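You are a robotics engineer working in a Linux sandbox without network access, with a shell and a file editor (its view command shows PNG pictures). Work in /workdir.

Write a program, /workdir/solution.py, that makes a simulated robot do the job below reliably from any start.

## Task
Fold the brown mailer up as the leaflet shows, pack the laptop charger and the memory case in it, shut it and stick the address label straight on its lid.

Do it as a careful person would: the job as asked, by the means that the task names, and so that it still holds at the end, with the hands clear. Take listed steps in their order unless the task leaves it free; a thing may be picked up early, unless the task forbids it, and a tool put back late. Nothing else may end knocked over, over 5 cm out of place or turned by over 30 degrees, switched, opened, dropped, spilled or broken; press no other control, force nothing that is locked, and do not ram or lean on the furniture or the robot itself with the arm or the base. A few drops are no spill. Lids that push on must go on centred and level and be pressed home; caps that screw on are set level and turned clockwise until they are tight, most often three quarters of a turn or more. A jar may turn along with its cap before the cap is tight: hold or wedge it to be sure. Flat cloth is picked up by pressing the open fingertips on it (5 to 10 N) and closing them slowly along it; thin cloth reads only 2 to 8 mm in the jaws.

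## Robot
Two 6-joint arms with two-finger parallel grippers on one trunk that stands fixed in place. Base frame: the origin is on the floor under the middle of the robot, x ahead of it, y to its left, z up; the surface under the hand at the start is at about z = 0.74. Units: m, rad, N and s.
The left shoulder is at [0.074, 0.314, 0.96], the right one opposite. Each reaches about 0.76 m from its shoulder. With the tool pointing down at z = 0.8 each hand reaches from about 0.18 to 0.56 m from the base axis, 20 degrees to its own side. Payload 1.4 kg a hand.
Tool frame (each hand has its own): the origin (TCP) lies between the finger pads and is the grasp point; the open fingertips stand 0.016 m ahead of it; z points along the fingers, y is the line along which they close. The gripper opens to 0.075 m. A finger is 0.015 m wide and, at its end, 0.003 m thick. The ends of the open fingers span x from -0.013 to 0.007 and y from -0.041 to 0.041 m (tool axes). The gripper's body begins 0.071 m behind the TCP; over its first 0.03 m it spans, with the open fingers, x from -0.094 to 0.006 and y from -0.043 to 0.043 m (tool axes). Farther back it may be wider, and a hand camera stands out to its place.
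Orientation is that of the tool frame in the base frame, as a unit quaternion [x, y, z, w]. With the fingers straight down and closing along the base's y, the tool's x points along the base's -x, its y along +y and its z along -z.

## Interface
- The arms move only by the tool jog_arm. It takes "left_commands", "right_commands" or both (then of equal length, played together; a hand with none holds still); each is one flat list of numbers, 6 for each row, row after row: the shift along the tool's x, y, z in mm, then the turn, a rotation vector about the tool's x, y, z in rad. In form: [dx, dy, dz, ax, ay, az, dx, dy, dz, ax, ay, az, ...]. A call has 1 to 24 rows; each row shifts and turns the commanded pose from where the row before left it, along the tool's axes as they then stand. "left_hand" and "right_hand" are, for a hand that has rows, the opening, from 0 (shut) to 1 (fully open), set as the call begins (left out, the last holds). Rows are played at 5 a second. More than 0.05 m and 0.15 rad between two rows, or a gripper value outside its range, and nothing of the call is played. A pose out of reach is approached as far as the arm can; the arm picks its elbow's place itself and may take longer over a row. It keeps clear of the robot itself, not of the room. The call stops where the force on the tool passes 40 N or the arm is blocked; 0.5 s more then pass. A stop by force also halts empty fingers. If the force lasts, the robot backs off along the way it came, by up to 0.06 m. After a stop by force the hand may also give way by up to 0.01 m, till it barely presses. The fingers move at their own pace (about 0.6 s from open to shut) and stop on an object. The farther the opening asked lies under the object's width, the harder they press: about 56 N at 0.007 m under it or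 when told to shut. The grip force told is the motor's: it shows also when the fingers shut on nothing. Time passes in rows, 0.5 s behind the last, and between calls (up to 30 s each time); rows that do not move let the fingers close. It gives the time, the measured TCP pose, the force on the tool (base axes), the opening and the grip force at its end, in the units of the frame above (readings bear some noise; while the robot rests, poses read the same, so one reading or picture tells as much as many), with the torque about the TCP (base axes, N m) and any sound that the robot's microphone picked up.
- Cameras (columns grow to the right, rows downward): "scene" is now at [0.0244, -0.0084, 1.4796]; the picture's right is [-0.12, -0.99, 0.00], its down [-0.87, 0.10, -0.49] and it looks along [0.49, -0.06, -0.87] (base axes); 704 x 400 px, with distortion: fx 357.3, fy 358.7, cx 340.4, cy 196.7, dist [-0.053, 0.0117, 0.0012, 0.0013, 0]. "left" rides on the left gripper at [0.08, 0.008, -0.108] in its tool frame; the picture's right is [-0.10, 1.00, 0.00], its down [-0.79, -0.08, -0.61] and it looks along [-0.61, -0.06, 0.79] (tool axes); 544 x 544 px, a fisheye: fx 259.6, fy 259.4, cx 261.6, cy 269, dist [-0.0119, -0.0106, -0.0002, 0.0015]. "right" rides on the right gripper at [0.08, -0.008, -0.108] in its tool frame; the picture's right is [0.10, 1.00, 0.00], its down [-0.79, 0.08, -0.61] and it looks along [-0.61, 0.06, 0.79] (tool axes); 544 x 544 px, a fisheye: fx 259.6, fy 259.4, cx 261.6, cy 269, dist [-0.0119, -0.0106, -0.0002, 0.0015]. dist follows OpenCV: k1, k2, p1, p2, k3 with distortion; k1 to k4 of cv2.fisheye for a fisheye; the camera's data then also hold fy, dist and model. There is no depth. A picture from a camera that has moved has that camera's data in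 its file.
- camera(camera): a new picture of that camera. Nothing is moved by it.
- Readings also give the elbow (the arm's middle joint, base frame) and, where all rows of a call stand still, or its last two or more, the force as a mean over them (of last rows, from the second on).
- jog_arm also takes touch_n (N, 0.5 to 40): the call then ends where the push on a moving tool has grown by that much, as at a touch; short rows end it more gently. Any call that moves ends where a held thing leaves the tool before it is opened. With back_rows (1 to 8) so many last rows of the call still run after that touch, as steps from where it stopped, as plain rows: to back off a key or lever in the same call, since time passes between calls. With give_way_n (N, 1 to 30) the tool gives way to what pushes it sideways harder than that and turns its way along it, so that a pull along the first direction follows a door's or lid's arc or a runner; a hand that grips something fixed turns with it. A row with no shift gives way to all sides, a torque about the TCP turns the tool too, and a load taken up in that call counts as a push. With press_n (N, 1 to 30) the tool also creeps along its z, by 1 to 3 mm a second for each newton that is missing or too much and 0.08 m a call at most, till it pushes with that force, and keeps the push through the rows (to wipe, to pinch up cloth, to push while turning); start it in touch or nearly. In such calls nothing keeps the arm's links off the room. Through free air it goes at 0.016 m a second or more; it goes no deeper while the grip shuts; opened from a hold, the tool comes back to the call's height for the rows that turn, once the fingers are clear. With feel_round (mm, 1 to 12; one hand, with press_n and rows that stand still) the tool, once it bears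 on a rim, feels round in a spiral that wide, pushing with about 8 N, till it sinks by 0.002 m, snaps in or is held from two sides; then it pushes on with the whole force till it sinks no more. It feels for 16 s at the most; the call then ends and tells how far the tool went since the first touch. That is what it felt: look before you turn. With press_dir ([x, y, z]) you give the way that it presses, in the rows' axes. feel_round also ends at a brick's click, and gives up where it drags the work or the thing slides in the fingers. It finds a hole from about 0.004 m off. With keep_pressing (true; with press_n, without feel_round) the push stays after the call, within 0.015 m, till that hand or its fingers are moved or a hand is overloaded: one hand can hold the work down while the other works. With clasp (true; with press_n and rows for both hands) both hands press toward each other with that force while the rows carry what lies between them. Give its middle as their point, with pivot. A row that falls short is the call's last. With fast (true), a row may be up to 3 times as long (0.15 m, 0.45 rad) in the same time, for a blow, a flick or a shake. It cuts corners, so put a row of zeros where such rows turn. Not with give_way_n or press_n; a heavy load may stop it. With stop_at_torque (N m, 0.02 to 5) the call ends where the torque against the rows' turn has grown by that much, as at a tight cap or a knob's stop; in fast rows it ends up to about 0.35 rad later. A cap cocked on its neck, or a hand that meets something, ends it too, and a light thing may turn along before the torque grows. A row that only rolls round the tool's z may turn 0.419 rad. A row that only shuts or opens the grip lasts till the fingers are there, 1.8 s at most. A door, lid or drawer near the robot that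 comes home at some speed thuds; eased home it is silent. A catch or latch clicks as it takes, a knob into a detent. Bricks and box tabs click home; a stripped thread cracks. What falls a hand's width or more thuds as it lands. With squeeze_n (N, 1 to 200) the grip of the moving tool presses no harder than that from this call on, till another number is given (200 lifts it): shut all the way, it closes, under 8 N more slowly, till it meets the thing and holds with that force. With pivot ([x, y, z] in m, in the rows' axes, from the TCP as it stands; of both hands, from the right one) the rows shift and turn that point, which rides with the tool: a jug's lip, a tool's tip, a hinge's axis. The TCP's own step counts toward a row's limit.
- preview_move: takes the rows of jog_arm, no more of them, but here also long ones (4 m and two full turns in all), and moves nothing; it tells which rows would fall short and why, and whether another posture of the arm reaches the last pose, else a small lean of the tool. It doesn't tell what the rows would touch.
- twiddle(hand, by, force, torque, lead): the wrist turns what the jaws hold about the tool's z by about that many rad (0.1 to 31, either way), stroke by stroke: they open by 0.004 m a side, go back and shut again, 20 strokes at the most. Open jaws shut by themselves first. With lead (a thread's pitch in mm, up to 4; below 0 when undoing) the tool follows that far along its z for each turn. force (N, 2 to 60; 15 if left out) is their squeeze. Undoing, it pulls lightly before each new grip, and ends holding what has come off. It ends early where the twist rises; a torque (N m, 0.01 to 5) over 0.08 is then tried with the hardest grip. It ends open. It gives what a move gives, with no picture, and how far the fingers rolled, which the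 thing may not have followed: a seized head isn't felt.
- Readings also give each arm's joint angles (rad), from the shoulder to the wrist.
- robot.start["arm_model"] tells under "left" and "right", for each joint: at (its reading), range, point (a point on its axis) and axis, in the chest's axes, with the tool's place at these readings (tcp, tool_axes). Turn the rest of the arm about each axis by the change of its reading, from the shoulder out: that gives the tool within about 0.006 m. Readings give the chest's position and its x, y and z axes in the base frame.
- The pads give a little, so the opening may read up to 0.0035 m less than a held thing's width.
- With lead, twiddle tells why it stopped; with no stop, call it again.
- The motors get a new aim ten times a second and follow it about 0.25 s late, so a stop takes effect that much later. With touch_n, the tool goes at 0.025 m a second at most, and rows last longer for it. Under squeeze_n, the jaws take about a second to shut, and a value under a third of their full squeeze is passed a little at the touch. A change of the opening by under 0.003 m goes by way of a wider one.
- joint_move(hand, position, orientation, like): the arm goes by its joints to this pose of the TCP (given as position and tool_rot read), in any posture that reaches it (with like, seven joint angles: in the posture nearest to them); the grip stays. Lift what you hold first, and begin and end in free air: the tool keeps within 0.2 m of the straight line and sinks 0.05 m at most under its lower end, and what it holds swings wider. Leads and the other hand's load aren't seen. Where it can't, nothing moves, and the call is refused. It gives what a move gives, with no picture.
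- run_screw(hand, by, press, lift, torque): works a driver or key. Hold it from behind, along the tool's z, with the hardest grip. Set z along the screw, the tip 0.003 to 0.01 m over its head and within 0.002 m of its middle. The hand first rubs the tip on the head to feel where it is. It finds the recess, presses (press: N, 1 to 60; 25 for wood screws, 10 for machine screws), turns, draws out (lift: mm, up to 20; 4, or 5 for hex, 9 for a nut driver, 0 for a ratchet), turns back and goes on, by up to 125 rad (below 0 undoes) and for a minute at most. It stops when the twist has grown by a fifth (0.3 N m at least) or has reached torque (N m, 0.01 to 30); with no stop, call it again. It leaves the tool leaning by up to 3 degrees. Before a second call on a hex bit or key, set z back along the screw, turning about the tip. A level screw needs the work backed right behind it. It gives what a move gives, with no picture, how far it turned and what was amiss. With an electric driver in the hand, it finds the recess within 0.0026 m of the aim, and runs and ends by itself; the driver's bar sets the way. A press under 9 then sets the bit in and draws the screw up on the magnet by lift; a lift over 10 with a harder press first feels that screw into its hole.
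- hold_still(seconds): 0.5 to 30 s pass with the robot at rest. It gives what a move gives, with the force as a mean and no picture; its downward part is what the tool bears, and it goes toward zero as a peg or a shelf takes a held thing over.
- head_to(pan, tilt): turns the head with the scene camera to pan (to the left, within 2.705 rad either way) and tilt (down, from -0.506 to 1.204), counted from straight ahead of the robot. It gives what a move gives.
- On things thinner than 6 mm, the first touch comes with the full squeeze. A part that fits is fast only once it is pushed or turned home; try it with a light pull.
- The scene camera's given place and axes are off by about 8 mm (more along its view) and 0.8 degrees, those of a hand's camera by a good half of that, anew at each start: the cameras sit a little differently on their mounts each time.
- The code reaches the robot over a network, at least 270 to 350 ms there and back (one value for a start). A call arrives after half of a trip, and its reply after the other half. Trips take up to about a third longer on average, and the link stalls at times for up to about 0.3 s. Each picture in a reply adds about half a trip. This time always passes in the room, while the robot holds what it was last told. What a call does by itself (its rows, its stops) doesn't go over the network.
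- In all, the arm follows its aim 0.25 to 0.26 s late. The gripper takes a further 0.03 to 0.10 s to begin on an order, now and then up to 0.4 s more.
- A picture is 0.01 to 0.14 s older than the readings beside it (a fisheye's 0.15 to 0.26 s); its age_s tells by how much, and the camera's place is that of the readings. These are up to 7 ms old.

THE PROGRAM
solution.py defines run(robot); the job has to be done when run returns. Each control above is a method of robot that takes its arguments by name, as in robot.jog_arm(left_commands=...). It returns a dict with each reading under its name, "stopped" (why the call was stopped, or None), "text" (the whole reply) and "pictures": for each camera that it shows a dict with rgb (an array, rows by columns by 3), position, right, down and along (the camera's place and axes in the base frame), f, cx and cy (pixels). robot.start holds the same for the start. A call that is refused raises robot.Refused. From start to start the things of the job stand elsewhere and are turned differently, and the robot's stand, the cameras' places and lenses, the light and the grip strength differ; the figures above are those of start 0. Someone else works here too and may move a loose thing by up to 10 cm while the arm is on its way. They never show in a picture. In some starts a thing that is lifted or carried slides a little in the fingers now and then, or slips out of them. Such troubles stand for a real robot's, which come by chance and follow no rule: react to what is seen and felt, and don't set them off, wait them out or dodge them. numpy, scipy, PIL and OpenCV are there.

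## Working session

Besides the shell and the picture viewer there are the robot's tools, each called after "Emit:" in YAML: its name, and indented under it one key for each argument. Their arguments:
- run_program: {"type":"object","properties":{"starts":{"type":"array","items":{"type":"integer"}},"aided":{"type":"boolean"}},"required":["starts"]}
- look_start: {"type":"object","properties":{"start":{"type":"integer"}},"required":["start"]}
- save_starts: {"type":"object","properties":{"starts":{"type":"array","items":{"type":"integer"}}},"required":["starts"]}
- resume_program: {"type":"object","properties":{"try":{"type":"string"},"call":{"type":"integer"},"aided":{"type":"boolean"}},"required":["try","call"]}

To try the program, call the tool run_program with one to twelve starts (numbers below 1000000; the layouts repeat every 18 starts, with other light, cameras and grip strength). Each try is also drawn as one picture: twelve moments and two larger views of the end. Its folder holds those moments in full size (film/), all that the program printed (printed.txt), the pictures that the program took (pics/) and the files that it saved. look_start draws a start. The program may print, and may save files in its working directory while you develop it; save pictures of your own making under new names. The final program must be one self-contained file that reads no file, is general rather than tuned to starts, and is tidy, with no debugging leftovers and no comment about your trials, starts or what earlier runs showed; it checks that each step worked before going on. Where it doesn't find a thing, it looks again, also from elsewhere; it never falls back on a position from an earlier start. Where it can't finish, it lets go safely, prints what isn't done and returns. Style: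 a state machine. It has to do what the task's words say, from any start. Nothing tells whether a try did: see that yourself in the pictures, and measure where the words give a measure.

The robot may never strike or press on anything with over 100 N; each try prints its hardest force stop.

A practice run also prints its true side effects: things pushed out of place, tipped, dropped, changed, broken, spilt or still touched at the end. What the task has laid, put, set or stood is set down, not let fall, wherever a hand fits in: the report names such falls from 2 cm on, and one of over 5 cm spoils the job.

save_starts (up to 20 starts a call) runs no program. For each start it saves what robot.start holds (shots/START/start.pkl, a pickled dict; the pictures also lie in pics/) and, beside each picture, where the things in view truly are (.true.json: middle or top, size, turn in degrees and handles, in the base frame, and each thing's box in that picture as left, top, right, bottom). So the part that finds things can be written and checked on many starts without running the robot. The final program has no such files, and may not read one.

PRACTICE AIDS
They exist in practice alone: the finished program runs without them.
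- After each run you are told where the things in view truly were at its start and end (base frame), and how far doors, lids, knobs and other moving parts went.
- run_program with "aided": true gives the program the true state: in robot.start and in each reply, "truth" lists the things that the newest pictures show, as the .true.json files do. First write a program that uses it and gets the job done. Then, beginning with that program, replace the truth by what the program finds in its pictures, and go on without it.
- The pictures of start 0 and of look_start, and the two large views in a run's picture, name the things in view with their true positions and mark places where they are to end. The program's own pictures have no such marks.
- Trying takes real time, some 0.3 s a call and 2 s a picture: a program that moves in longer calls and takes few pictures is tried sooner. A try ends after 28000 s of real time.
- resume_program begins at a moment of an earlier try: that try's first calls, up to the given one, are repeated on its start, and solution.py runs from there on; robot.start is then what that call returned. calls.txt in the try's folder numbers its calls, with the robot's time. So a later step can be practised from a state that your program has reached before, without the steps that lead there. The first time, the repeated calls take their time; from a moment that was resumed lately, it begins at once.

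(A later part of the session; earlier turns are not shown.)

```bash
cd /workdir && cat dev/base.py dev/arm.py dev/rig.py
```

```text
import re

import numpy as np
import cv2
from scipy.optimize import least_squares
from scipy.spatial.transform import Rotation as Rot

HANDS = ("left", "right")
TABLE = 0.74


def unit(v):
    v = np.asarray(v, float)
    return v / np.linalg.norm(v)


def rotvec(v):
    return cv2.Rodrigues(np.asarray(v, float))[0]


def logrot(R):
    return Rot.from_matrix(R).as_rotvec()


def rx(deg):
    return rotvec([np.radians(deg), 0, 0])


def ry(deg):
    return rotvec([0, np.radians(deg), 0])


def rz(deg):
    return rotvec([0, 0, np.radians(deg)])


def frame(p=(0, 0, 0), R=None):
    T = np.eye(4)
    T[:3, 3] = p
    if R is not None:
        T[:3, :3] = R
    return T


def inv(T):
    return frame(-T[:3, :3].T @ T[:3, 3], T[:3, :3].T)


def apply(T, P):
    return np.asarray(P, float) @ T[:3, :3].T + T[:3, 3]


def twist(x):
    return frame(x[:3], rotvec(x[3:6]))


def hinge(point, axis, angle):
    R = rotvec(np.asarray(axis, float) * angle)
    return frame(point - R @ point, R)


def blend(A, B, s):
    turn = logrot(A[:3, :3].T @ B[:3, :3])
    return frame(A[:3, 3] + s * (B[:3, 3] - A[:3, 3]), A[:3, :3] @ rotvec(turn * s))


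DOWN = np.diag([-1.0, 1.0, -1.0])


def tool_pose(reply, hand):
    return frame(reply[hand + "_position"], Rot.from_quat(reply[hand + "_tool_rot"]).as_matrix())


class Picture:
    """A picture with its lens model and the camera's pose as the robot gives it."""

    def __init__(self, data):
        self.rgb = np.asarray(data["rgb"])
        self.fisheye = data.get("model") == "fisheye"
        self.f = np.array([data["f"], data.get("fy", data["f"])], float)
        self.c = np.array([data["cx"], data["cy"]], float)
        self.dist = np.asarray(data.get("dist", np.zeros(5)), float)
        axes = np.array([data["right"], data["down"], data["along"]], float).T
        self.pose = frame(data["position"], Rot.from_matrix(axes).as_matrix())

    def pixels(self, P):
        """Pixels of points given in the camera's frame."""
        x, y, z = P[..., 0], P[..., 1], P[..., 2]
        k = self.dist
        if self.fisheye:
            r = np.hypot(x, y) + 1e-12
            t = np.arctan2(r, z)
            t2 = np.minimum(t * t, 2.0)
            s = t * (1 + t2 * (k[0] + t2 * (k[1] + t2 * (k[2] + t2 * k[3])))) / r
            return np.stack([x * s, y * s], -1) * self.f + self.c
        z = np.maximum(z, 1e-3)
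        x, y = x / z, y / z
        r2 = np.minimum(x * x + y * y, 3.0)
        s = 1 + r2 * (k[0] + r2 * (k[1] + r2 * k[4]))
        u = x * s + 2 * k[2] * x * y + k[3] * (r2 + 2 * x * x)
        v = y * s + k[2] * (r2 + 2 * y * y) + 2 * k[3] * x * y
        return np.stack([u, v], -1) * self.f + self.c

    def project(self, P, pose=None):
        return self.pixels(apply(inv(self.pose if pose is None else pose), P))

    def rays(self, uv):
        """Unit rays, in the camera's frame, through the pixels."""
        uv = np.asarray(uv, float).reshape(-1, 1, 2)
        K = np.array([[self.f[0], 0, self.c[0]], [0, self.f[1], self.c[1]], [0, 0, 1]])
        if self.fisheye:
            xy = cv2.fisheye.undistortPoints(uv, K, self.dist[:4])
        else:
            xy = cv2.undistortPoints(uv, K, self.dist)
        d = np.c_[xy.reshape(-1, 2), np.ones(len(uv))]
        return d / np.linalg.norm(d, axis=1, keepdims=True)

    def on_level(self, uv, z, pose=None):
        pose = self.pose if pose is None else pose
        d = self.rays(uv) @ pose[:3, :3].T
        return pose[:3, 3] + d * ((z - pose[2, 3]) / d[:, 2])[:, None]

    def inside(self, uv, margin=4):
        h, w = self.rgb.shape[:2]
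        ok = (uv[..., 0] > margin) & (uv[..., 0] < w - margin) & (uv[..., 1] > margin) & (uv[..., 1] < h - margin)
        if self.fisheye:
            ok &= np.linalg.norm(uv - self.c, axis=-1) < 272 - margin
        return ok

    def top_view(self, plane, xs, ys, pose=None):
        """The picture redrawn on a plane: rows follow ys, columns xs. Also gives where it is valid."""
        X, Y = np.meshgrid(xs, ys)
        uv = self.project(apply(plane, np.stack([X, Y, 0 * X], -1)), pose).astype(np.float32)
        return cv2.remap(self.rgb, uv[..., 0], uv[..., 1], cv2.INTER_LINEAR), self.inside(uv)


class Chain:
    """Kinematics of one arm, from the robot's own arm model."""

    def __init__(self, start, hand):
        model = start["arm_model"][hand]
        chest = frame(start["chest position"], np.array(start["chest axes"], float).T)
        self.used = [i for i, a in enumerate(model["axis"]) if np.any(a)]
        self.at = np.array(model["at"])[self.used]
        self.range = np.array(model["range"])[self.used]
        self.points = apply(chest, np.array(model["point"])[self.used])
        self.axes = np.array([chest[:3, :3] @ unit(model["axis"][i]) for i in self.used])
        self.tool = chest @ frame(model["tcp"], Rot.from_matrix(np.array(model["tool_axes"]).T).as_matrix())

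    def forward(self, q):
        """The tool's pose, and each joint's point and axis."""
        T = np.eye(4)
        points, axes = [], []
        for p, a, d in zip(self.points, self.axes, q - self.at):
            points.append(apply(T, p))
            axes.append(T[:3, :3] @ a)
            T = T @ hinge(p, a, d)
        return T @ self.tool, np.array(points), np.array(axes)

    def inverse(self, goal, q, limits=None):
        """Joint angles near q that come closest to the pose, and how far (m) it is missed."""
        low, high = (self.range if limits is None else limits).T
        q = np.clip(q, low, high)
        for _ in range(40):
            T, points, axes = self.forward(q)
            e = np.r_[goal[:3, 3] - T[:3, 3], 0.05 * logrot(goal[:3, :3] @ T[:3, :3].T)]
            J = np.c_[np.cross(axes, T[:3, 3] - points), 0.05 * axes].T
            dq = np.linalg.solve(J.T @ J + 1e-6 * np.eye(6), J.T @ e)
            blocked = ((q <= low) & (dq < 0)) | ((q >= high) & (dq > 0))
            if blocked.any():
                J[:, blocked] = 0
                dq = np.linalg.solve(J.T @ J + 1e-6 * np.eye(6), J.T @ e)
            if np.abs(dq).max() < 2e-5:
                break
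            q = np.clip(q + dq / max(1, np.abs(dq).max() / 0.3), low, high)
        return q, float(np.linalg.norm(e))


# ---------------------------------------------------------------- the arms
TIP = np.array([0.001, 0, 0.016])
CORNER = np.array([0.006, 0, 0.016])    # the tip's lowest edge when the hand leans to its camera's side
PALM = np.array([0.006, 0, -0.071])     # the front edge of the gripper's body
STIFFNESS = np.array([80, 80, 80, 30, 11.5, 10.0])
LEAD = 0.125        # the robot drops a command that lies much farther than this from the tool
STRETCHED = 0.6     # the elbow is kept bent by this much
FRICTION = np.array([0.2, 0.36, 0.25, 0.08, 0.04, 0.035])


class Arm:
    """One arm: the pose last commanded, and a model of how the true pose differs from the one read."""

    def __init__(self, start, hand):
        self.hand = hand
        self.side = 1 if hand == "left" else -1
        self.chain = Chain(start, hand)
        self.errors = np.zeros(22)      # joint offsets (6), compliances (4), the camera's seat (6), the arm's foot (6)
        self.ahead = self.chain.inverse(frame([0.4, 0.3 * self.side, 0.85], DOWN), self.chain.at)[0]
        self.seat = inv(tool_pose(start, hand)) @ Picture(start["pictures"][hand]).pose
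        self.read(start)
        self.rest()

    def rest(self):
        """The command lies where the arm is."""
        self.command, self.aimed, self.lead = self.reading, self.q, np.zeros(6)

    def leading(self, angles):
        """Commands that run ahead of these angles by as much as friction holds the joints back."""
        commands = []
        for q in angles:
            self.lead = np.clip(self.lead + 6 * (q - self.aimed), -FRICTION / STIFFNESS, FRICTION / STIFFNESS)
            self.aimed = q
            commands.append(q + self.lead)
        return commands

    def read(self, reply):
        self.reading = tool_pose(reply, self.hand)
        angles = np.array(reply[self.hand + "_joint angles"])[self.chain.used]
        self.q = self.chain.inverse(self.reading, angles)[0]
        self.force = np.array(reply[self.hand + "_ft_force"])
        self.torque = np.array(reply[self.hand + "_wrist_torque"])
        self.width = reply[self.hand + "_gripper_width"]
        self.squeeze = reply[self.hand + "_gripper_force"]

    def loads(self, q):
        """Torque of the arm's own weight about each joint."""
        T, points, axes = self.chain.forward(q)
        masses = [(1, 1.5, (points[1] + points[2]) / 2), (2, 1.0, (points[2] + points[3]) / 2),
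                  (3, 0.5, points[4]), (5, 1.0, apply(T, [-0.044, 0, -0.11]))]
        torque = np.zeros(6)
        for last, mass, at in masses:
            arm = at - points[:last + 1]
            torque[:last + 1] += 9.81 * mass * (axes[:last + 1, 1] * arm[:, 0] - axes[:last + 1, 0] * arm[:, 1])
        return torque

    def bend(self, q, errors=None):
        errors = self.errors if errors is None else errors
        return errors[:6] + np.r_[0, errors[6:10], 0] * self.loads(q)

    def foot(self, errors=None):
        errors = self.errors if errors is None else errors
        return frame(self.chain.points[0]) @ twist(errors[16:]) @ frame(-self.chain.points[0])

    def true_pose(self, q=None, errors=None):
        q = self.q if q is None else q
        return self.foot(errors) @ self.chain.forward(q + self.bend(q, errors))[0]

    def error_ahead(self, errors):
        """How far the tool lies off its reading straight ahead of the shoulder, where the readings are at their best."""
        return (self.true_pose(self.ahead, errors) - self.chain.forward(self.ahead)[0])[:3, 3]

    def camera_pose(self, q=None, errors=None):
        errors = self.errors if errors is None else errors
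        return self.true_pose(q, errors) @ self.seat @ twist(errors[10:16])

    def solve(self, goal, q):
        """Motor angles that truly put the tool at the goal, and how far it is missed."""
        limits = self.chain.range + [0.04, -0.04]
        limits[2, 0] = STRETCHED
        bend = self.bend(q)
        true, miss = self.chain.inverse(inv(self.foot()) @ goal, q + bend, limits + bend[:, None])
        return true - self.bend(true - bend), miss

    def pushing(self, pose, force, point=TIP):
        """The pose to aim at so that the soft arm rests at the given one while that point pushes with that force."""
        q = self.solve(pose, self.aimed)[0]
        T, points, axes = self.chain.forward(q)
        yielding = np.cross(axes, apply(T, point) - points) @ force / STIFFNESS
        lead = np.linalg.norm((self.chain.forward(q + yielding)[0] - T)[:3, 3])
        return self.true_pose(q + yielding * LEAD / max(lead, LEAD))

    @property
    def goal(self):
        """The true pose that the present command stands for."""
        return self.true_pose(self.aimed)


ERROR_MEAN = np.r_[[0] * 6, 0.0003, 0, 0.0095, 0.0038, [0] * 10, -0.019, 0]
ERROR_SPREAD = np.r_[[0.005] * 3, [0.06] * 3, 0.0005, 0.0005, 0.0015, 0.0015, [0.003] * 3, [0.004] * 3,
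                     [0.015] * 3, [0.004] * 3]


def calibrate(arms, box, views):
    """Fits both arms' errors and the blank's pose to hand pictures: (arm, angles, camera in box, information)."""
    weights = [np.linalg.cholesky(np.linalg.inv(4 * np.linalg.inv(H) + np.diag([4e-4] * 3 + [2e-3] * 3) ** 2)).T
               for *_, H in views]
    mean = np.r_[0, 0, 0, ERROR_MEAN, ERROR_MEAN]
    spread = np.r_[0.015, 0.015, 0.03, ERROR_SPREAD, ERROR_SPREAD]

    def unpack(x):
        return box @ twist([x[0], x[1], 0, 0, 0, x[2]]), dict(zip(HANDS, (x[3:25], x[25:])))

    def residual(x):
        moved, errors = unpack(x)
        gaps = [inv(moved @ seen) @ arm.camera_pose(q, errors[arm.hand]) for arm, q, seen, _ in views]
        return np.concatenate([w @ np.r_[g[:3, 3], logrot(g[:3, :3])] for w, g in zip(weights, gaps)]
                              + [(x - mean) / spread] + [arms[h].error_ahead(errors[h]) / 0.002 for h in HANDS])

    x = least_squares(residual, mean, x_scale=spread, max_nfev=8).x
    x = least_squares(residual, x, x_scale=spread, loss="soft_l1", f_scale=2.0, max_nfev=6).x
    fitted, errors = unpack(x)
    for h in HANDS:
        arms[h].errors = errors[h]
    return fitted, np.abs(residual(x)[:6 * len(views)]).reshape(-1, 6).max(1)


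LOST = "left the tool"
YIELD = np.array([4, 4, 4, 2, 1.2, 0.8]) / STIFFNESS


class Rig:
    """The robot, moved by true poses of its tools."""

    def __init__(self, robot):
        self.robot = robot
        self.arms = {h: Arm(robot.start, h) for h in HANDS}
        self.reply = robot.start

    def note(self, reply):
        self.reply = reply
        for arm in self.arms.values():
            arm.read(reply)
        return reply

    def wait(self, seconds=0.5):
        return self.note(self.robot.hold_still(seconds=seconds))

    def at(self, hand, tip, axes, finger=0.0, push=None, point=TIP):
        """The pose with the fingertip at that place (mm, box frame), pushing with that force.

        Everything is given as for the right hand, and mirrored for the left. finger: the tip's offset along the tool's y.
        """
        flip = np.array([-self.arms[hand].side, 1, 1])
        place = (np.asarray(tip, float) - axes @ (1000 * point + [0, finger, 0])) / 1000
        pose = self.box @ frame(flip * place, flip[:, None] * axes * flip[[1, 0, 2]])
        return pose if push is None else self.arms[hand].pushing(pose, self.box[:3, :3] @ (flip * push), point)

    def tip(self, hand, finger=0.0, point=TIP):
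        """Where the fingertip is, in the terms of at()."""
        arm = self.arms[hand]
        return 1000 * apply(inv(self.box) @ arm.true_pose(), point - [0, arm.side * finger / 1000, 0]) * [-arm.side, 1, 1]

    def heard(self, sound):
        return any(line.startswith("heard") and sound in line for line in self.reply["text"].split("\n"))

    def picture(self, camera):
        return Picture(self.robot.camera(camera=camera)["pictures"][camera])

    def move(self, paths, speed=0.2, grip=None, rest=0, carrying=False, **options):
        """Leads each hand through its true poses, the hands in step. Gives the reason if it was stopped."""
        paths = {h: [self.arms[h].goal] + list(p) for h, p in paths.items()}
        legs = max(len(p) for p in paths.values()) - 1
        paths = {h: p + p[-1:] * (legs + 1 - len(p)) for h, p in paths.items()}
        angles = {h: [self.arms[h].aimed] for h in paths}
        step, turn = min(speed / 5, 0.036), min(0.05 + speed * 0.4, 0.11)
        for k in range(legs):
            gaps = [inv(p[k]) @ p[k + 1] for p in paths.values()]
            n = max(max(np.linalg.norm(g[:3, 3]) / step, np.linalg.norm(logrot(g[:3, :3])) / turn) for g in gaps)
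            n = max(1, int(np.ceil(n - 1e-3)))
            for h, p in paths.items():
                for i in range(1, n + 1):
                    q, miss = self.arms[h].solve(blend(p[k], p[k + 1], i / n), angles[h][-1])
                    if miss > 0.003 and i == n: say('MISS', h, k, round(miss * 1000), q * 57.3)
                    if miss > 0.025:
                        raise Trouble(f"the {h} hand cannot reach {np.round(p[k + 1][:3, 3], 3)}")
                    angles[h].append(q)
        angles = self.smoothed(angles, rest)
        total = len(next(iter(angles.values()))) - 1
        size = int(np.ceil(total / np.ceil(total / 24)))
        for first in range(0, total, size):
            aims = {h: arm.goal for h, arm in self.arms.items()}
            stopped = self.play({h: q[first + 1:first + size + 1] for h, q in angles.items()}, grip or {}, options)
            if stopped and LOST in stopped and not carrying:
                # Card slipping from between the fingers is no fault: both hands take up what they were doing.
                done = min(first + int(re.search(r"in row (\d+)", self.reply["text"]).group(1)), total)
                left = {h: [arm.true_pose(q) for q in angles[h][done:]] if h in angles else [aims[h]]
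                        for h, arm in self.arms.items()}
                return self.move(left, speed, grip, **options)
            if stopped:
                return stopped
        return None

    def allows(self, hand, q):
        """Whether the robot would let the arm take these angles."""
        arm = self.arms[hand]
        step = inv(arm.command) @ arm.chain.forward(q)[0]
        row = [float(v) for v in np.r_[step[:3, 3] * 1000, logrot(step[:3, :3])]]
        return "every row is in reach" in self.robot.preview_move(**{hand + "_commands": row})["text"]

    def follow(self, hand, pose, **options):
        """Moves on to the pose against a springy load, aiming past it by as much as the arm has given way so far."""
        arm = self.arms[hand]
        aim = arm.solve(pose, arm.aimed)[0] + np.clip(arm.aimed - arm.q, -YIELD, YIELD)
        return self.move({hand: [arm.true_pose(aim)]}, **options)

    def smoothed(self, angles, rest):
        """The rows of angles with long steps split up, and rows at rest added."""
        rows = {h: q[:1] for h, q in angles.items()}
        for steps in zip(*(zip(q, q[1:]) for q in angles.values())):
            gaps = [inv(self.arms[h].chain.forward(a)[0]) @ self.arms[h].chain.forward(b)[0] for h, (a, b) in zip(angles, steps)]
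            n = 1 + int(max(max(np.linalg.norm(g[:3, 3]) / 0.04, np.linalg.norm(logrot(g[:3, :3])) / 0.12) for g in gaps))
            for h, (a, b) in zip(angles, steps):
                rows[h] += list(np.linspace(a, b, n + 1)[1:])
        return {h: q + q[-1:] * rest for h, q in rows.items()}

    def play(self, angles, grip, options):
        """One call of jog_arm, which also keeps track of where the commands now lie."""
        call, poses = dict(options), {}
        for h, qs in angles.items():
            arm = self.arms[h]
            poses[h] = [arm.command] + [arm.chain.forward(q)[0] for q in arm.leading(qs)]
            steps = [inv(a) @ b for a, b in zip(poses[h], poses[h][1:])]
            call[h + "_commands"] = [float(v) for d in steps for v in np.r_[d[:3, 3] * 1000, logrot(d[:3, :3])]]
            if h in grip:
                call[h + "_hand"] = float(np.clip(grip[h] / 0.075, 0, 1))
        reply = self.note(self.robot.jog_arm(**call))
        short = [h for h in angles if f"{h} hand out of reach" in reply["text"]]
        for h, arm in self.arms.items():
            if reply["stopped"] or h in short:
                arm.rest()
            elif h in angles:
                arm.command = poses[h][-1]
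        return reply["stopped"] or ("out of reach" if short else None)


def facing(camera, out=0.0, back=0.0):
    """Tool axes in the box frame: fingers down, the camera towards that bearing, the wrist leaning out and back."""
    return ry(out) @ rx(back) @ rz(camera + 180) @ DOWN


class Trouble(Exception):
    """A step did not work."""
```

```bash
cd /workdir && cat dev/job.py dev/place.py dev/truth.py dev/dbg.py
```

```text
# ---------------------------------------------------------------- the job, state by state
LEFT, RIGHT = HANDS


def off_by(pose, goal):
    """How far (mm) and by what turn (degrees) a pose on the table is off the goal."""
    d = inv(goal) @ pose
    return 1000 * np.abs(d[:2, 3]).max(), abs(yaw_of(d))


def bring_blank(rig, goal):
    for _ in range(4):
        shift, turn = off_by(rig.box, goal)
        if shift < 16 and turn < 4.5:
            return
        drag(rig, goal)
        look(rig)
    if max(off_by(rig.box, goal)) > 25:
        raise Trouble("the blank does not slide into place")


def survey(rig):
    """Finds everything, and picks a place to work: on the table, in reach of both hands and clear of the feeder."""
    look_round(rig)
    x, y = 0.35, np.clip(rig.things["label"][1, 3] + 0.335, 0.02, 0.06)
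    rig.place = frame([x, y, TABLE], rz(-90))
    say('place', rig.place[:2, 3] * 1000, 'edge', rig.table_edge * 1000)
    return learn_hands


def learn_hands(rig):
    bring_blank(rig, frame([rig.place[0, 3], np.clip(rig.box[1, 3], -0.09, rig.place[1, 3]), TABLE], rz(-90)))
    calibrate_hands(rig)
    settle_camera(rig)
    return lay_ready


def stage(rig, k, box=None):
    return (rig.place if box is None else box) @ frame([*np.array(STAGES[k]) / 1000, 0])


def staged(rig, name, k):
    shift, turn = off_by(rig.things[name], stage(rig, k))
    return shift < 14 and min(turn, 180 - turn) < 14


def lay_ready(rig):
    """Lays both items beside the work place, out of the hands' way."""
    find_items(rig)
    plans = []
    for order in ((CHARGER, CASE), (CASE, CHARGER)):
        for k, name in enumerate(order):
            other = order[1 - k]
            room = gap(stage(rig, k), (110, 70, 0), rig.things[other], SIZE[other])
            way = sum(np.linalg.norm((rig.things[n] - stage(rig, j))[:2, 3]) for j, n in enumerate(order))
            if not staged(rig, name, k):
                plans.append((way + 0.05 * max(0, 5 - room), name, k))
            elif staged(rig, other, 1 - k):
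                return nick_strips
    _, name, k = min(plans)
    move_item(rig, name, stage(rig, k))
    return lay_ready


def nick_strips(rig):
    look(rig)
    bring_blank(rig, rig.place)
    for hand in HANDS:
        if rig.folds[hand[0] + "i"] < 9:
            nick(rig, hand, (230, 0), -90, 0, 65)
            return nick_strips
    return nick_wing


def nick_wing(rig):
    if rig.folds["lw"] > 11:
        return nick_front
    nick(rig, LEFT, (142, 196), -90, 0, 57, 34)
    look(rig)
    bring_blank(rig, rig.place)
    return nick_wing


def nick_front(rig):
    if rig.folds["F"] > 11:
        return back_wall
    nick(rig, LEFT, (50, -124.5), 0, -90, 65)
    look(rig)
    return nick_front


def back_wall(rig):
    if rig.folds["B"] > 75:
        return front_wall
    ready(rig)
    raise_back(rig, LEFT)
    look(rig)
    return back_wall


def front_wall(rig):
    if rig.folds["F"] > 75:
        return left_side
    ready(rig)
    raise_front(rig, LEFT)
    look(rig)
    return front_wall


def fold_side(rig, hand):
    ready(rig)
    hold_middle(rig, OTHER[hand])
    turn_ears(rig, hand)
    if hand == LEFT:
        straighten_walls(rig, hand)
    clicked = roll_side(rig, hand)
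    let_go(rig, OTHER[hand], 130)
    look(rig)
    if rig.folds[hand[0] + "o"] < 80:
        raise Trouble(f"the {hand} side wall is not locked")


def left_side(rig):
    fold_side(rig, LEFT)
    return right_side


def right_side(rig):
    fold_side(rig, RIGHT)
    return pack


def in_box(rig, name):
    corners = apply(inv(rig.box) @ rig.things[name], np.array([(x, y, 0) for x in (-1, 1) for y in (-1, 1)]) * SIZE[name] / 2000)
    return (np.abs(corners[:, :2]) < [0.093, 0.062]).all()


def pack(rig):
    find_items(rig)
    for name in (CHARGER, CASE):
        if in_box(rig, name):
            continue
        turn = off_by(rig.things[name], rig.box)[1]
        if min(turn, 180 - turn) < 40 and -0.34 < apply(inv(rig.box), rig.things[name][:3, 3])[0] < -0.17:
            pack_item(rig, name)
        else:
            other = CASE if name == CHARGER else CHARGER
            move_item(rig, name, max((stage(rig, k) for k in (0, 1)), key=lambda s: gap(s, SIZE[name], rig.things[other], SIZE[other])))
        return pack
    return left_wing


def fold_wing(rig, hand):
    ready(rig)
    hold_wall(rig, OTHER[hand], frame([0.355, rig.place[1, 3], TABLE], rz(-90)))
    if rig.folds[hand[0] + "w"] < 40:
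        bend_wing(rig, hand, rig.folds[hand[0] + "w"])
    look(rig, [hand])
    ready(rig, [hand])
    flatten_wing(rig, hand)
    release_wall(rig, OTHER[hand])
    look(rig)


def left_wing(rig):
    if rig.folds["lw"] > 86:
        return right_wing
    fold_wing(rig, LEFT)
    return left_wing


def right_wing(rig):
    if rig.folds["rw"] > 86:
        return flap
    fold_wing(rig, RIGHT)
    return right_wing


def flap(rig):
    if rig.folds["T"] > 40:
        return shut
    ready(rig)
    hold_wall(rig, LEFT, frame([0.355, rig.place[1, 3], TABLE], rz(-90)))
    bend_flap(rig, RIGHT)
    release_wall(rig, LEFT)
    look(rig)
    return flap


def shut(rig):
    if rig.rise < 6:
        return label
    ready(rig)
    hold_rim(rig, LEFT)
    if rig.rise > 75:
        bend_lid(rig, RIGHT)
        look(rig, [RIGHT])
        ready(rig, [RIGHT])
    tuck_flap(rig, RIGHT)
    let_go(rig, LEFT, 60)
    look(rig)
    return shut


def label(rig):
    arm = rig.arms[RIGHT]
    ready(rig)
    find_label(rig)
    pinch = rig.things["label"]
    camera = next((c for c in (0, 180) if reach(arm, [by_end(pinch, y, z, c, 42) for y, z in ((-69, 0), (-44, 0), (-5, 95))], 0.05) is not None), 0)
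    say('camera', camera)
    push_box(rig, frame([0.415, rig.place[1, 3], TABLE], rz(-75 if camera == 0 else -60)))
    look(rig)
    ready(rig)
    take_label(rig, pinch, camera)
    lay_label(rig, camera)
    free_label(rig, camera)
    look(rig)
    find_label(rig); lab(rig)
    ready(rig)
    rub_label(rig, rig.things["label"])
    look(rig); lab(rig)
    return None


def work(rig, state):
    visits = {}
    while state:
        visits[state] = visits.get(state, 0) + 1
        if visits[state] > (12 if state in (lay_ready, pack) else 6 if state is nick_strips else 4):
            raise Trouble(f"{state.__name__} does not succeed")
        mark(rig, state.__name__ + str(visits[state]))
        state = state(rig)


# ---------------------------------------------------------------- getting ready
def level(pose):
    """The pose laid flat on the table."""
    return frame([pose[0, 3], pose[1, 3], TABLE], rz(np.degrees(np.arctan2(pose[1, 0], pose[0, 0]))))


def park(rig, hands=HANDS):
    """Takes the hands up and out of the scene camera's view."""
    def way(arm):
        return [frame([0, 0, np.clip(0.9 - arm.goal[2, 3], 0, 0.06)]) @ arm.goal, frame([0.28, arm.side * 0.42, 1.0], DOWN)]

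    for _ in range(3):
        if not hands:
            return
        stopped = rig.move({h: way(rig.arms[h]) for h in hands})
        hands = [h for h in hands if stopped or np.linalg.norm((rig.arms[h].command - rig.arms[h].reading)[:3, 3]) > 0.02]
        for h in hands:
            say('RESYNC', h, stopped)
            rig.arms[h].rest()


def see_blank(rig):
    picture = rig.picture("scene")
    box = find_blank(picture)[0]
    camera, _, share = fit_blank(picture, inv(box) @ picture.pose)
    return box, share


def drag(rig, goal):
    """Slides the flat blank to the goal with a fingertip on each side wall."""
    start, axes, spot = rig.box, facing(0, 5, 0), np.array([132, 35, 0])

    def poses(box, z, push=None):
        rig.box = box
        return {h: rig.at(h, spot + [0, 0, z], axes, push=push) for h in HANDS}

    def pulling(s, pull):
        here, ahead = poses(blend(start, goal, s), 3), poses(blend(start, goal, s + 0.01), 3)
        return {h: rig.arms[h].pushing(here[h], pull * unit(ahead[h][:3, 3] - here[h][:3, 3]) + [0, 0, -10]) for h in HANDS}

    def go(steps, **options):
        rig.move({h: [step[h] for step in steps] for h in HANDS}, **options)

    go([poses(start, 120), poses(start, 30)], grip=dict.fromkeys(HANDS, 0))
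    go([poses(start, z) for z in (20, 13, 8, 4, 0, -4)] + [poses(start, 3, (0, 0, -10))], speed=0.06)
    go([pulling(s, 4.5) for s in np.linspace(0, 1, 5)], speed=0.08, rest=1)
    aims, ends = {h: arm.goal for h, arm in rig.arms.items()}, poses(goal, 3)
    for _ in range(2):
        show(rig, 'dragged', *HANDS)
        lags = {h: (ends[h] - arm.true_pose())[:3, 3] * [1, 1, 0] for h, arm in rig.arms.items()}
        aims = {h: frame(np.clip(1.3 * lags[h], -0.02, 0.02)) @ aims[h] for h in HANDS}
        go([aims], speed=0.06, rest=1)
    show(rig, 'dragged', *HANDS)
    here = {h: arm.true_pose() for h, arm in rig.arms.items()}
    go([here, {h: frame([0, 0, 0.03]) @ here[h] for h in HANDS}, poses(goal, 120)], speed=0.15)


def calibrate_hands(rig):
    views = []
    centre = rig.box[:3, 3]
    for h, arm in rig.arms.items():
        s = arm.side
        for p, yaw, pitch, roll in [((0.02, 0.08, 0.87), 0, 0, 0), ((-0.02, 0.02, 0.81), 45, 0, 0),
                                    ((0.02, 0.0, 0.81), 0, -20, 0), ((0.04, 0.04, 0.82), -90, -20, 0),
                                    ((0.06, 0.03, 0.82), -120, 0, 0), ((-0.02, 0.12, 0.81), -30, 20, 0),
                                    ((-0.02, 0.12, 0.81), -30, 0, -25)]:
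            pose = frame([centre[0] + p[0], centre[1] + s * p[1], p[2]], rz(s * yaw) @ ry(pitch) @ rx(-s * roll) @ DOWN)
            try:
                rig.move({h: [pose]}, rest=1)
            except Trouble as e:
                say(e)
                continue
            picture = shot(rig, h, 'cal')
            camera, information, share = fit_blank(picture, inv(rig.box) @ picture.pose)
            if share > 0.45:
                views.append((arm, arm.q, camera, information))
        rig.move({h: [frame([0.33, s * 0.28, 0.92], DOWN)]}, grip={h: 0})
    rig.box, misfit = calibrate(rig.arms, rig.box, views)
    say('cal', rig.box[:3, 3] * 1000, misfit)


def ready(rig, hands=HANDS):
    rig.move({h: [stand_by(rig, h)] for h in hands})
def look(rig, hands=HANDS):
    park(rig, hands); shot(rig, 'scene', 'look')
    rig.box = rig.off @ true_box(rig)
    rig.folds.update({SHORT[t['name'][13:]]: t['now'] for t in rig.robot.truth if t['name'][13:] in SHORT and 'now' in t})
    rig.rise = 180 - rig.folds['L'] - rig.folds['B']
    for t in rig.robot.truth:
        if t['name'] in SIZE: rig.things[t['name']] = truth_of(rig, t['name'])
        if t['name'] == 'address label': rig.things['label'] = lifted(truth_of(rig, t['name']), t['foot_top_z'][1] * 1000 - 740)
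    show(rig, 'look')
def look_round(rig):
    park(rig); rig.note(rig.robot.head_to(pan=0, tilt=1.0))
    rig.off = np.eye(4); rig.folds = dict.fromkeys(SHORT.values(), 0); rig.things = {}
    look(rig)
    rig.table_edge = table_edge(Picture(LOG[-1]['pic']))
def table_edge(picture):
    xs = np.arange(0.16, 0.29, 0.002)
    view, valid = picture.top_view(frame([0, 0, TABLE]), xs, np.arange(-0.2, 0.22, 0.004))
    step = np.diff(channels(view)[1], axis=1)
    return xs[np.median(step, axis=0).argmax()]
def settle_camera(rig):
    box = rig.box; look(rig); rig.off = box @ inv(true_box(rig)); say('gauge', (box - true_box(rig))[:2, 3] * 1000); rig.box = box
def find_items(rig): look(rig); say(items(rig))
def find_label(rig): pass
def still_there(rig, name):
    old = rig.things[name]; shot(rig, 'left', 'hover ' + name)
    if name not in [t['name'] for t in LOG[-1]['truth']]: say('not seen'); return False
    rig.things[name] = truth_of(rig, name); d = off_by(rig.things[name], old)
    if max(d) > 12: say('moved', d)
    return max(d) < 12
def lab(rig): say(*[f"  label {apply(inv(true_box(rig)), t['centre'])*1000} y{t['yaw']} t{t['tilt']} {np.array(t['foot_top_z'])*1000-740}" for t in rig.robot.truth if 'address' in t['name']])


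import pickle, time, os, sys, traceback
np.set_printoptions(precision=1, suppress=True, linewidth=200)
LOG = []; DEFL = []; PICS = None
class Counted:
    def __init__(s, robot, n=0): s._r = robot; s.n = n; s.start = robot.start; s.Refused = robot.Refused; s.truth = robot.start.get('truth')
    def __getattr__(s, k):
        f = getattr(s._r, k)
        def g(**a):
            s.n += 1
            r = f(**a)
            if r.get('truth'): s.truth = list({t['name']: t for t in (s.truth or []) + r['truth']}.values())
            return r
        return g
OUT = []; HIDE = ()
def say(*a):
    OUT.append(' '.join(str(x) for x in a)); open('out.txt','a').write(OUT[-1]+'\n')
def extras(r):
    return [l[:60] for l in r['text'].split('\n') if not l.startswith(('left_','right_','chest','head','t:')) and 'joints allow' not in l and not l.startswith('stops so far')]
SHORT = {'front wall':'F','back wall':'B','lid':'L','tuck flap':'T'}
for _a in ('left','right'):
    for _n,_k in (('front ear','fe'),('back ear','be'),('outer wall','o'),('wall top','t'),('inner wall','i'),('lid wing','w')): SHORT[_a+' '+_n] = _a[0]+_k
def angles(rig, thr=1.5):
    T = rig.robot.truth or []
    s = ' '.join(sorted(f"{SHORT[t['name'][13:]]}={t['now']:.0f}" for t in T if t['name'][13:] in SHORT and 'now' in t and abs(t['now'])>thr and SHORT[t['name'][13:]] not in HIDE))
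    for t in T:
        if t['name']=='brown mailer': s += f" |{t['centre'][0]*1000:.0f},{t['centre'][1]*1000:.0f},{t['yaw']:.0f}" + (f" tilt{t['tilt']}" if t['tilt']>1 else '')
    return s
def show(rig, tag='', *hands, pic=False):
    o = f"#{rig.robot.n} {tag}"
    for h in hands:
        a = rig.arms[h]; F = (rig.box[:3,:3].T@a.force)*[-a.side,1,1]
        o += f" {h[0]}({','.join(f'{x:.0f}' for x in rig.tip(h))})F({','.join(f'{x:.0f}' for x in F)})w{a.width*1000:.0f}"
    say(o, angles(rig), *extras(rig.reply))
    if pic and PICS: shot(rig, hands[0] if PICS=='hand' else PICS, tag)
_play = Rig.play
def _logged(self, angles, grip, options):
    q0 = {h: self.arms[h].q for h in angles}
    r = _play(self, angles, grip, options)
    for h in angles: a = self.arms[h]; DEFL.append(dict(h=h, n=getattr(self.robot,'n',0), q0=q0[h], path=np.array(angles[h]), lead=a.lead, q=a.q, F=a.force, M=self.reply[h+'_wrist_torque']))
    return r
Rig.play = _logged
def shot(rig, c, tag=''):
    p = rig.robot.camera(camera=c)
    LOG.append(dict(cam=c, tag=tag, n=rig.robot.n, pic=p['pictures'][c], truth=p.get('truth'), q={h:a.q for h,a in rig.arms.items()}, w={h:a.width for h,a in rig.arms.items()}, box=getattr(rig,'box',None)))
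    return Picture(p['pictures'][c])
def state(rig):
    d = {k:v for k,v in rig.__dict__.items() if k not in ('robot','arms')}
    d['reply'] = {k:v for k,v in rig.reply.items() if k!='pictures'}
    return dict(rig=d, arms={h:{k:v for k,v in a.__dict__.items() if k!='chain'} for h,a in rig.arms.items()}, chains={h:a.chain.__dict__ for h,a in rig.arms.items()}, n=rig.robot.n)
def mark(rig, name):
    pickle.dump(state(rig), open(f'cp_{name}.pkl','wb')); say('MARK', name, rig.robot.n, 't', rig.reply['t'], time.strftime('%H:%M:%S')); pickle.dump(dict(log=LOG), open('log.pkl','wb'))
def restore(robot, path, cls=None):
    d = pickle.load(open(path,'rb')); d = d.get('state', d)
    rig = (cls or Rig).__new__(cls or Rig); rig.__dict__.update(d['rig']); rig.robot = Counted(robot, d['n']); rig.arms = {}
    for h in HANDS:
        a = Arm.__new__(Arm); a.__dict__.update(d['arms'][h]); a.chain = Chain.__new__(Chain); a.chain.__dict__.update(d['chains'][h]); rig.arms[h] = a
    return rig
def run(robot):
    rig = restore(robot, RESUME) if RESUME else Rig(Counted(robot))
    try: go(rig)
    except Exception: say(traceback.format_exc()[-900:])
    finally: pickle.dump(dict(log=LOG, defl=DEFL, state=state(rig)), open('log.pkl','wb'))
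def true_box(rig):
    T = {x['name']: x for x in rig.robot.truth}
    if 'brown mailer' not in [t['name'] for t in LOG[-1]['truth']] if LOG and LOG[-1]['cam'] == 'scene' else 'brown mailer' not in T:
        if not all(f'brown mailer {s} outer wall' in T for s in HANDS): return inv(rig.off) @ rig.box
        l, r = (np.array(T[f'brown mailer {s} outer wall']['centre']) for s in HANDS)
        return frame([*((l + r) / 2)[:2], TABLE], rz(np.degrees(np.arctan2(*(r - l)[1::-1]))))
    t = T['brown mailer']
    return frame([t['centre'][0], t['centre'][1], TABLE], rz(t['yaw']))
def cheat(rig, tag=''):
    shot(rig, 'scene', tag)
    if not hasattr(rig, 'off'): rig.off = rig.box @ inv(true_box(rig))
    rig.box = rig.off @ true_box(rig)
    now = {t['name'][13:]: t.get('now') for t in rig.robot.truth}
    rig.rise = 180 - (now.get('lid') or 0) - (now.get('back wall') or 84)
def truth_of(rig, name):
    t = {x['name']: x for x in rig.robot.truth}[name]
    return rig.off @ frame([t['centre'][0], t['centre'][1], TABLE], rz(t['yaw']))
def items(rig):
    return ' '.join(f"{t['name'][:3]}{apply(inv(true_box(rig)), t['centre'])*1000}y{t['yaw']-np.degrees(logrot(true_box(rig)[:3,:3])[2]):.0f}t{t['tilt']}" for t in rig.robot.truth if t['name'] in SIZE)
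```

```bash
cd /workdir && grep -E "hold|beside|under|lift|slide|over|back done" runs/034*/out.txt runs/036*/out.txt | head -30; ls runs | tail -40
```

```text
runs/036_start16/out.txt:#112 hold r(40,-39,-1)F(-0,-1,24)w0 F=26 lw=15 ri=15 |358,12,-95
runs/036_start16/out.txt:#113 beside l(165,192,4)F(-1,-4,2)w0 F=26 lw=15 ri=15 |358,12,-95
runs/036_start16/out.txt:#114 under l(122,199,2)F(2,-1,2)w0 F=26 lw=25 ri=15 |358,11,-95
runs/036_start16/out.txt:#115 lift l(100,112,97)F(4,11,-3)w0 B=59 F=26 L=8 lw=31 |358,11,-95
runs/036_start16/out.txt:#116 slide l(85,81,65)F(7,6,2)w0 B=78 F=26 L=2 lw=20 |358,11,-95
runs/036_start16/out.txt:#117 over l(84,19,44)F(12,3,16)w0 r(42,-39,-1)F(-1,-0,24)w0 B=139 F=26 L=-20 lbe=-8 li=15 lw=20 |358,10,-95
runs/036_start16/out.txt:#122 back done l(230,-39,168)F(-1,3,0)w0 li=15 lw=20 ri=15 |358,9,-96
runs/036_start16/out.txt:#127 hold r(9,15,1)F(4,-4,24)w0 B=80 F=26 L=-9 |359,10,-96
runs/036_start16/out.txt:#135 over l(84,11,36)F(-1,-6,5)w75 r(8,15,1)F(3,-2,23)w0 B=80 F=137 lfe=-4 li=15 lw=20 rfe=-4 |359,10,-96
033_start16
034_start16
035_start16
036_start16
037_start16
038_start16
039_start16
040_start16
041_start16
042_start16
043_start16
044_start16
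045_start16
046_start16
047_start16
048_start16
049_start16
050_start16
051_start16
052_start16
053_start16
054_start16
055_start16
056_start12
056_start16
056_start2
057_start12
058_start12
059_start11
059_start12
059_start16
059_start2
059_start7
059_start9
060_start9
061_start11
061_start16
061_start2
061_start7
061_start9
```

```bash
cd /workdir && cat dev/x.py; cat build.sh; cat tmp/crop.py; cat tmp/sum.sh; grep -n "back_wall1" -A12 runs/061_start2/out.txt | head -16; tail -12 runs/061_start9/out.txt
```

```text
RESUME = '/workdir/runs/059_start9/cp_lay_ready2.pkl'; PICS = None
def go(rig):
    look(rig); arm = rig.arms[LEFT]; item = rig.things[CHARGER]
    first = True
    for turn in (0, 180):
      for pitch in (0, -20, 20):
        o = f'{turn} {pitch}: '
        for roll in (-30, -20, -10, 0, 10, 20, 30):
            pose = item @ grasp_on(turn, pitch, roll); q = arm.aimed
            for s in (0.33, 0.67, 1): q, miss = arm.solve(blend(arm.goal, pose, s), q)
            if miss > 0.002: o += ' .'; continue
            d = inv(arm.command) @ arm.chain.forward(q)[0]
            t = rig.robot.preview_move(left_commands=[float(v) for v in np.r_[d[:3, 3] * 1000, logrot(d[:3, :3])]])
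            if first: say(list(t), t['text'][:700]); first = False
            o += f' {roll}:' + re.sub(r'[a-z ,]+', ' ', t['text'])[:25] + ('P' if not reachable(arm, pose) else '')
        say(o)
    say(t['text'][:700])
    rig.move({LEFT: [lifted(item @ grasp_on(0), 70)]}); say(*[l for l in rig.reply['text'].split('\n') if not l.startswith(('left_','right_','chest'))])
cd /workdir/dev; cat base.py blank.py arm.py rig.py place.py fold.py pack.py lid.py label.py job.py dbg.py "$@" > ../solution.py; python3 -m py_compile ../solution.py
import cv2, numpy as np, sys, glob, pickle
R=sorted(glob.glob('/workdir/runs/*'))[-1]
y0,y1,x0,x1,cols=map(int,sys.argv[1:6]); k=float(sys.argv[6])
L=[e for e in pickle.load(open(R+'/log.pkl','rb'))['log'] if e['cam']!='scene' or len(sys.argv)>7]
if len(sys.argv)>7: L=[e for e in L if e['cam']==sys.argv[7]]
ims=[]
for e in L:
    im=cv2.resize(np.array(e['pic']['rgb'])[y0:y1,x0:x1,::-1],None,fx=k,fy=k,interpolation=cv2.INTER_CUBIC); cv2.putText(im,e['tag'][:14],(4,16),0,0.55,(0,0,255),1); ims.append(im)
while len(ims)%cols: ims.append(ims[0]*0)
cv2.imwrite('/workdir/tmp/a.png',np.vstack([np.hstack(ims[i:i+cols]) for i in range(0,len(ims),cols)]))
n=${1:-$(ls runs | tail -1 | cut -c1-3)}
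for d in runs/${n}_*; do echo "== $d: $(grep MARK $d/out.txt | awk '{printf "%s@%s ", $2, $3}')"; grep MARK $d/out.txt | tail -1; grep '^#.*look' $d/out.txt | tail -1; tail -1 $d/out.txt | cut -c1-200; done
53:MARK back_wall1 106 t 205.5 19:38:22
54-#111 hold r(44,-37,-0)F(2,-3,28)w0 F=11 li=14 lw=14 ri=16 |356,26,-90
55-#112 beside l(163,193,4)F(0,-4,3)w0 F=11 li=14 lw=14 ri=16 |356,26,-90
56-#113 under l(118,201,3)F(2,3,-1)w0 F=11 li=14 lw=26 ri=16 |356,25,-90
57-#114 lift l(95,107,104)F(1,5,-1)w0 B=4 F=11 li=14 lw=28 ri=16 |357,25,-90
58-#115 slide l(70,66,54)F(0,1,0)w0 B=4 F=11 L=-2 li=14 lw=28 ri=16 |357,25,-90
59-#116 over l(79,-6,5)F(-1,1,2)w0 r(44,-37,-1)F(2,-1,27)w0 B=4 F=11 L=-2 li=14 lw=28 ri=16 |357,25,-90
60-#121 back done l(230,-39,168)F(0,-0,-0)w0 B=4 F=11 L=-2 li=14 lw=28 ri=16 |357,25,-90
61-#123 look B=4 F=11 L=-2 li=14 lw=28 ri=16 |357,25,-90
62-MARK back_wall2 123 t 265.8 19:39:47
63-#128 hold r(43,-38,-1)F(1,-2,28)w0 B=4 F=11 L=-2 li=14 lw=28 ri=16 |358,25,-90
64-#129 beside l(166,192,5)F(-0,-4,2)w0 B=4 F=11 L=-2 li=14 lw=28 ri=16 |358,25,-90
65-#130 under l(113,199,4)F(0,-4,1)w0 B=4 F=11 L=-2 li=14 lw=28 ri=16 |358,25,-90
  File "solution.py", line 1475, in work
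    state = state(rig)
  File "solution.py", line 1303, in lay_ready
    move_item(rig, name, stage(rig, k))
    ~~~~~~~~~^^^^^^^^^^^^^^^^^^^^^^^^^^
  File "solution.py", line 971, in move_item
    grasp, goal = choose_carry(rig, rig.things[name], spot)
                  ~~~~~~~~~~~~^^^^^^^^^^^^^^^^^^^^^^^^^^^^^
  File "solution.py", line 919, in choose_carry
    raise Trouble("an item lies out of reach")
<run_path>.Trouble: an item lies out of reach
```

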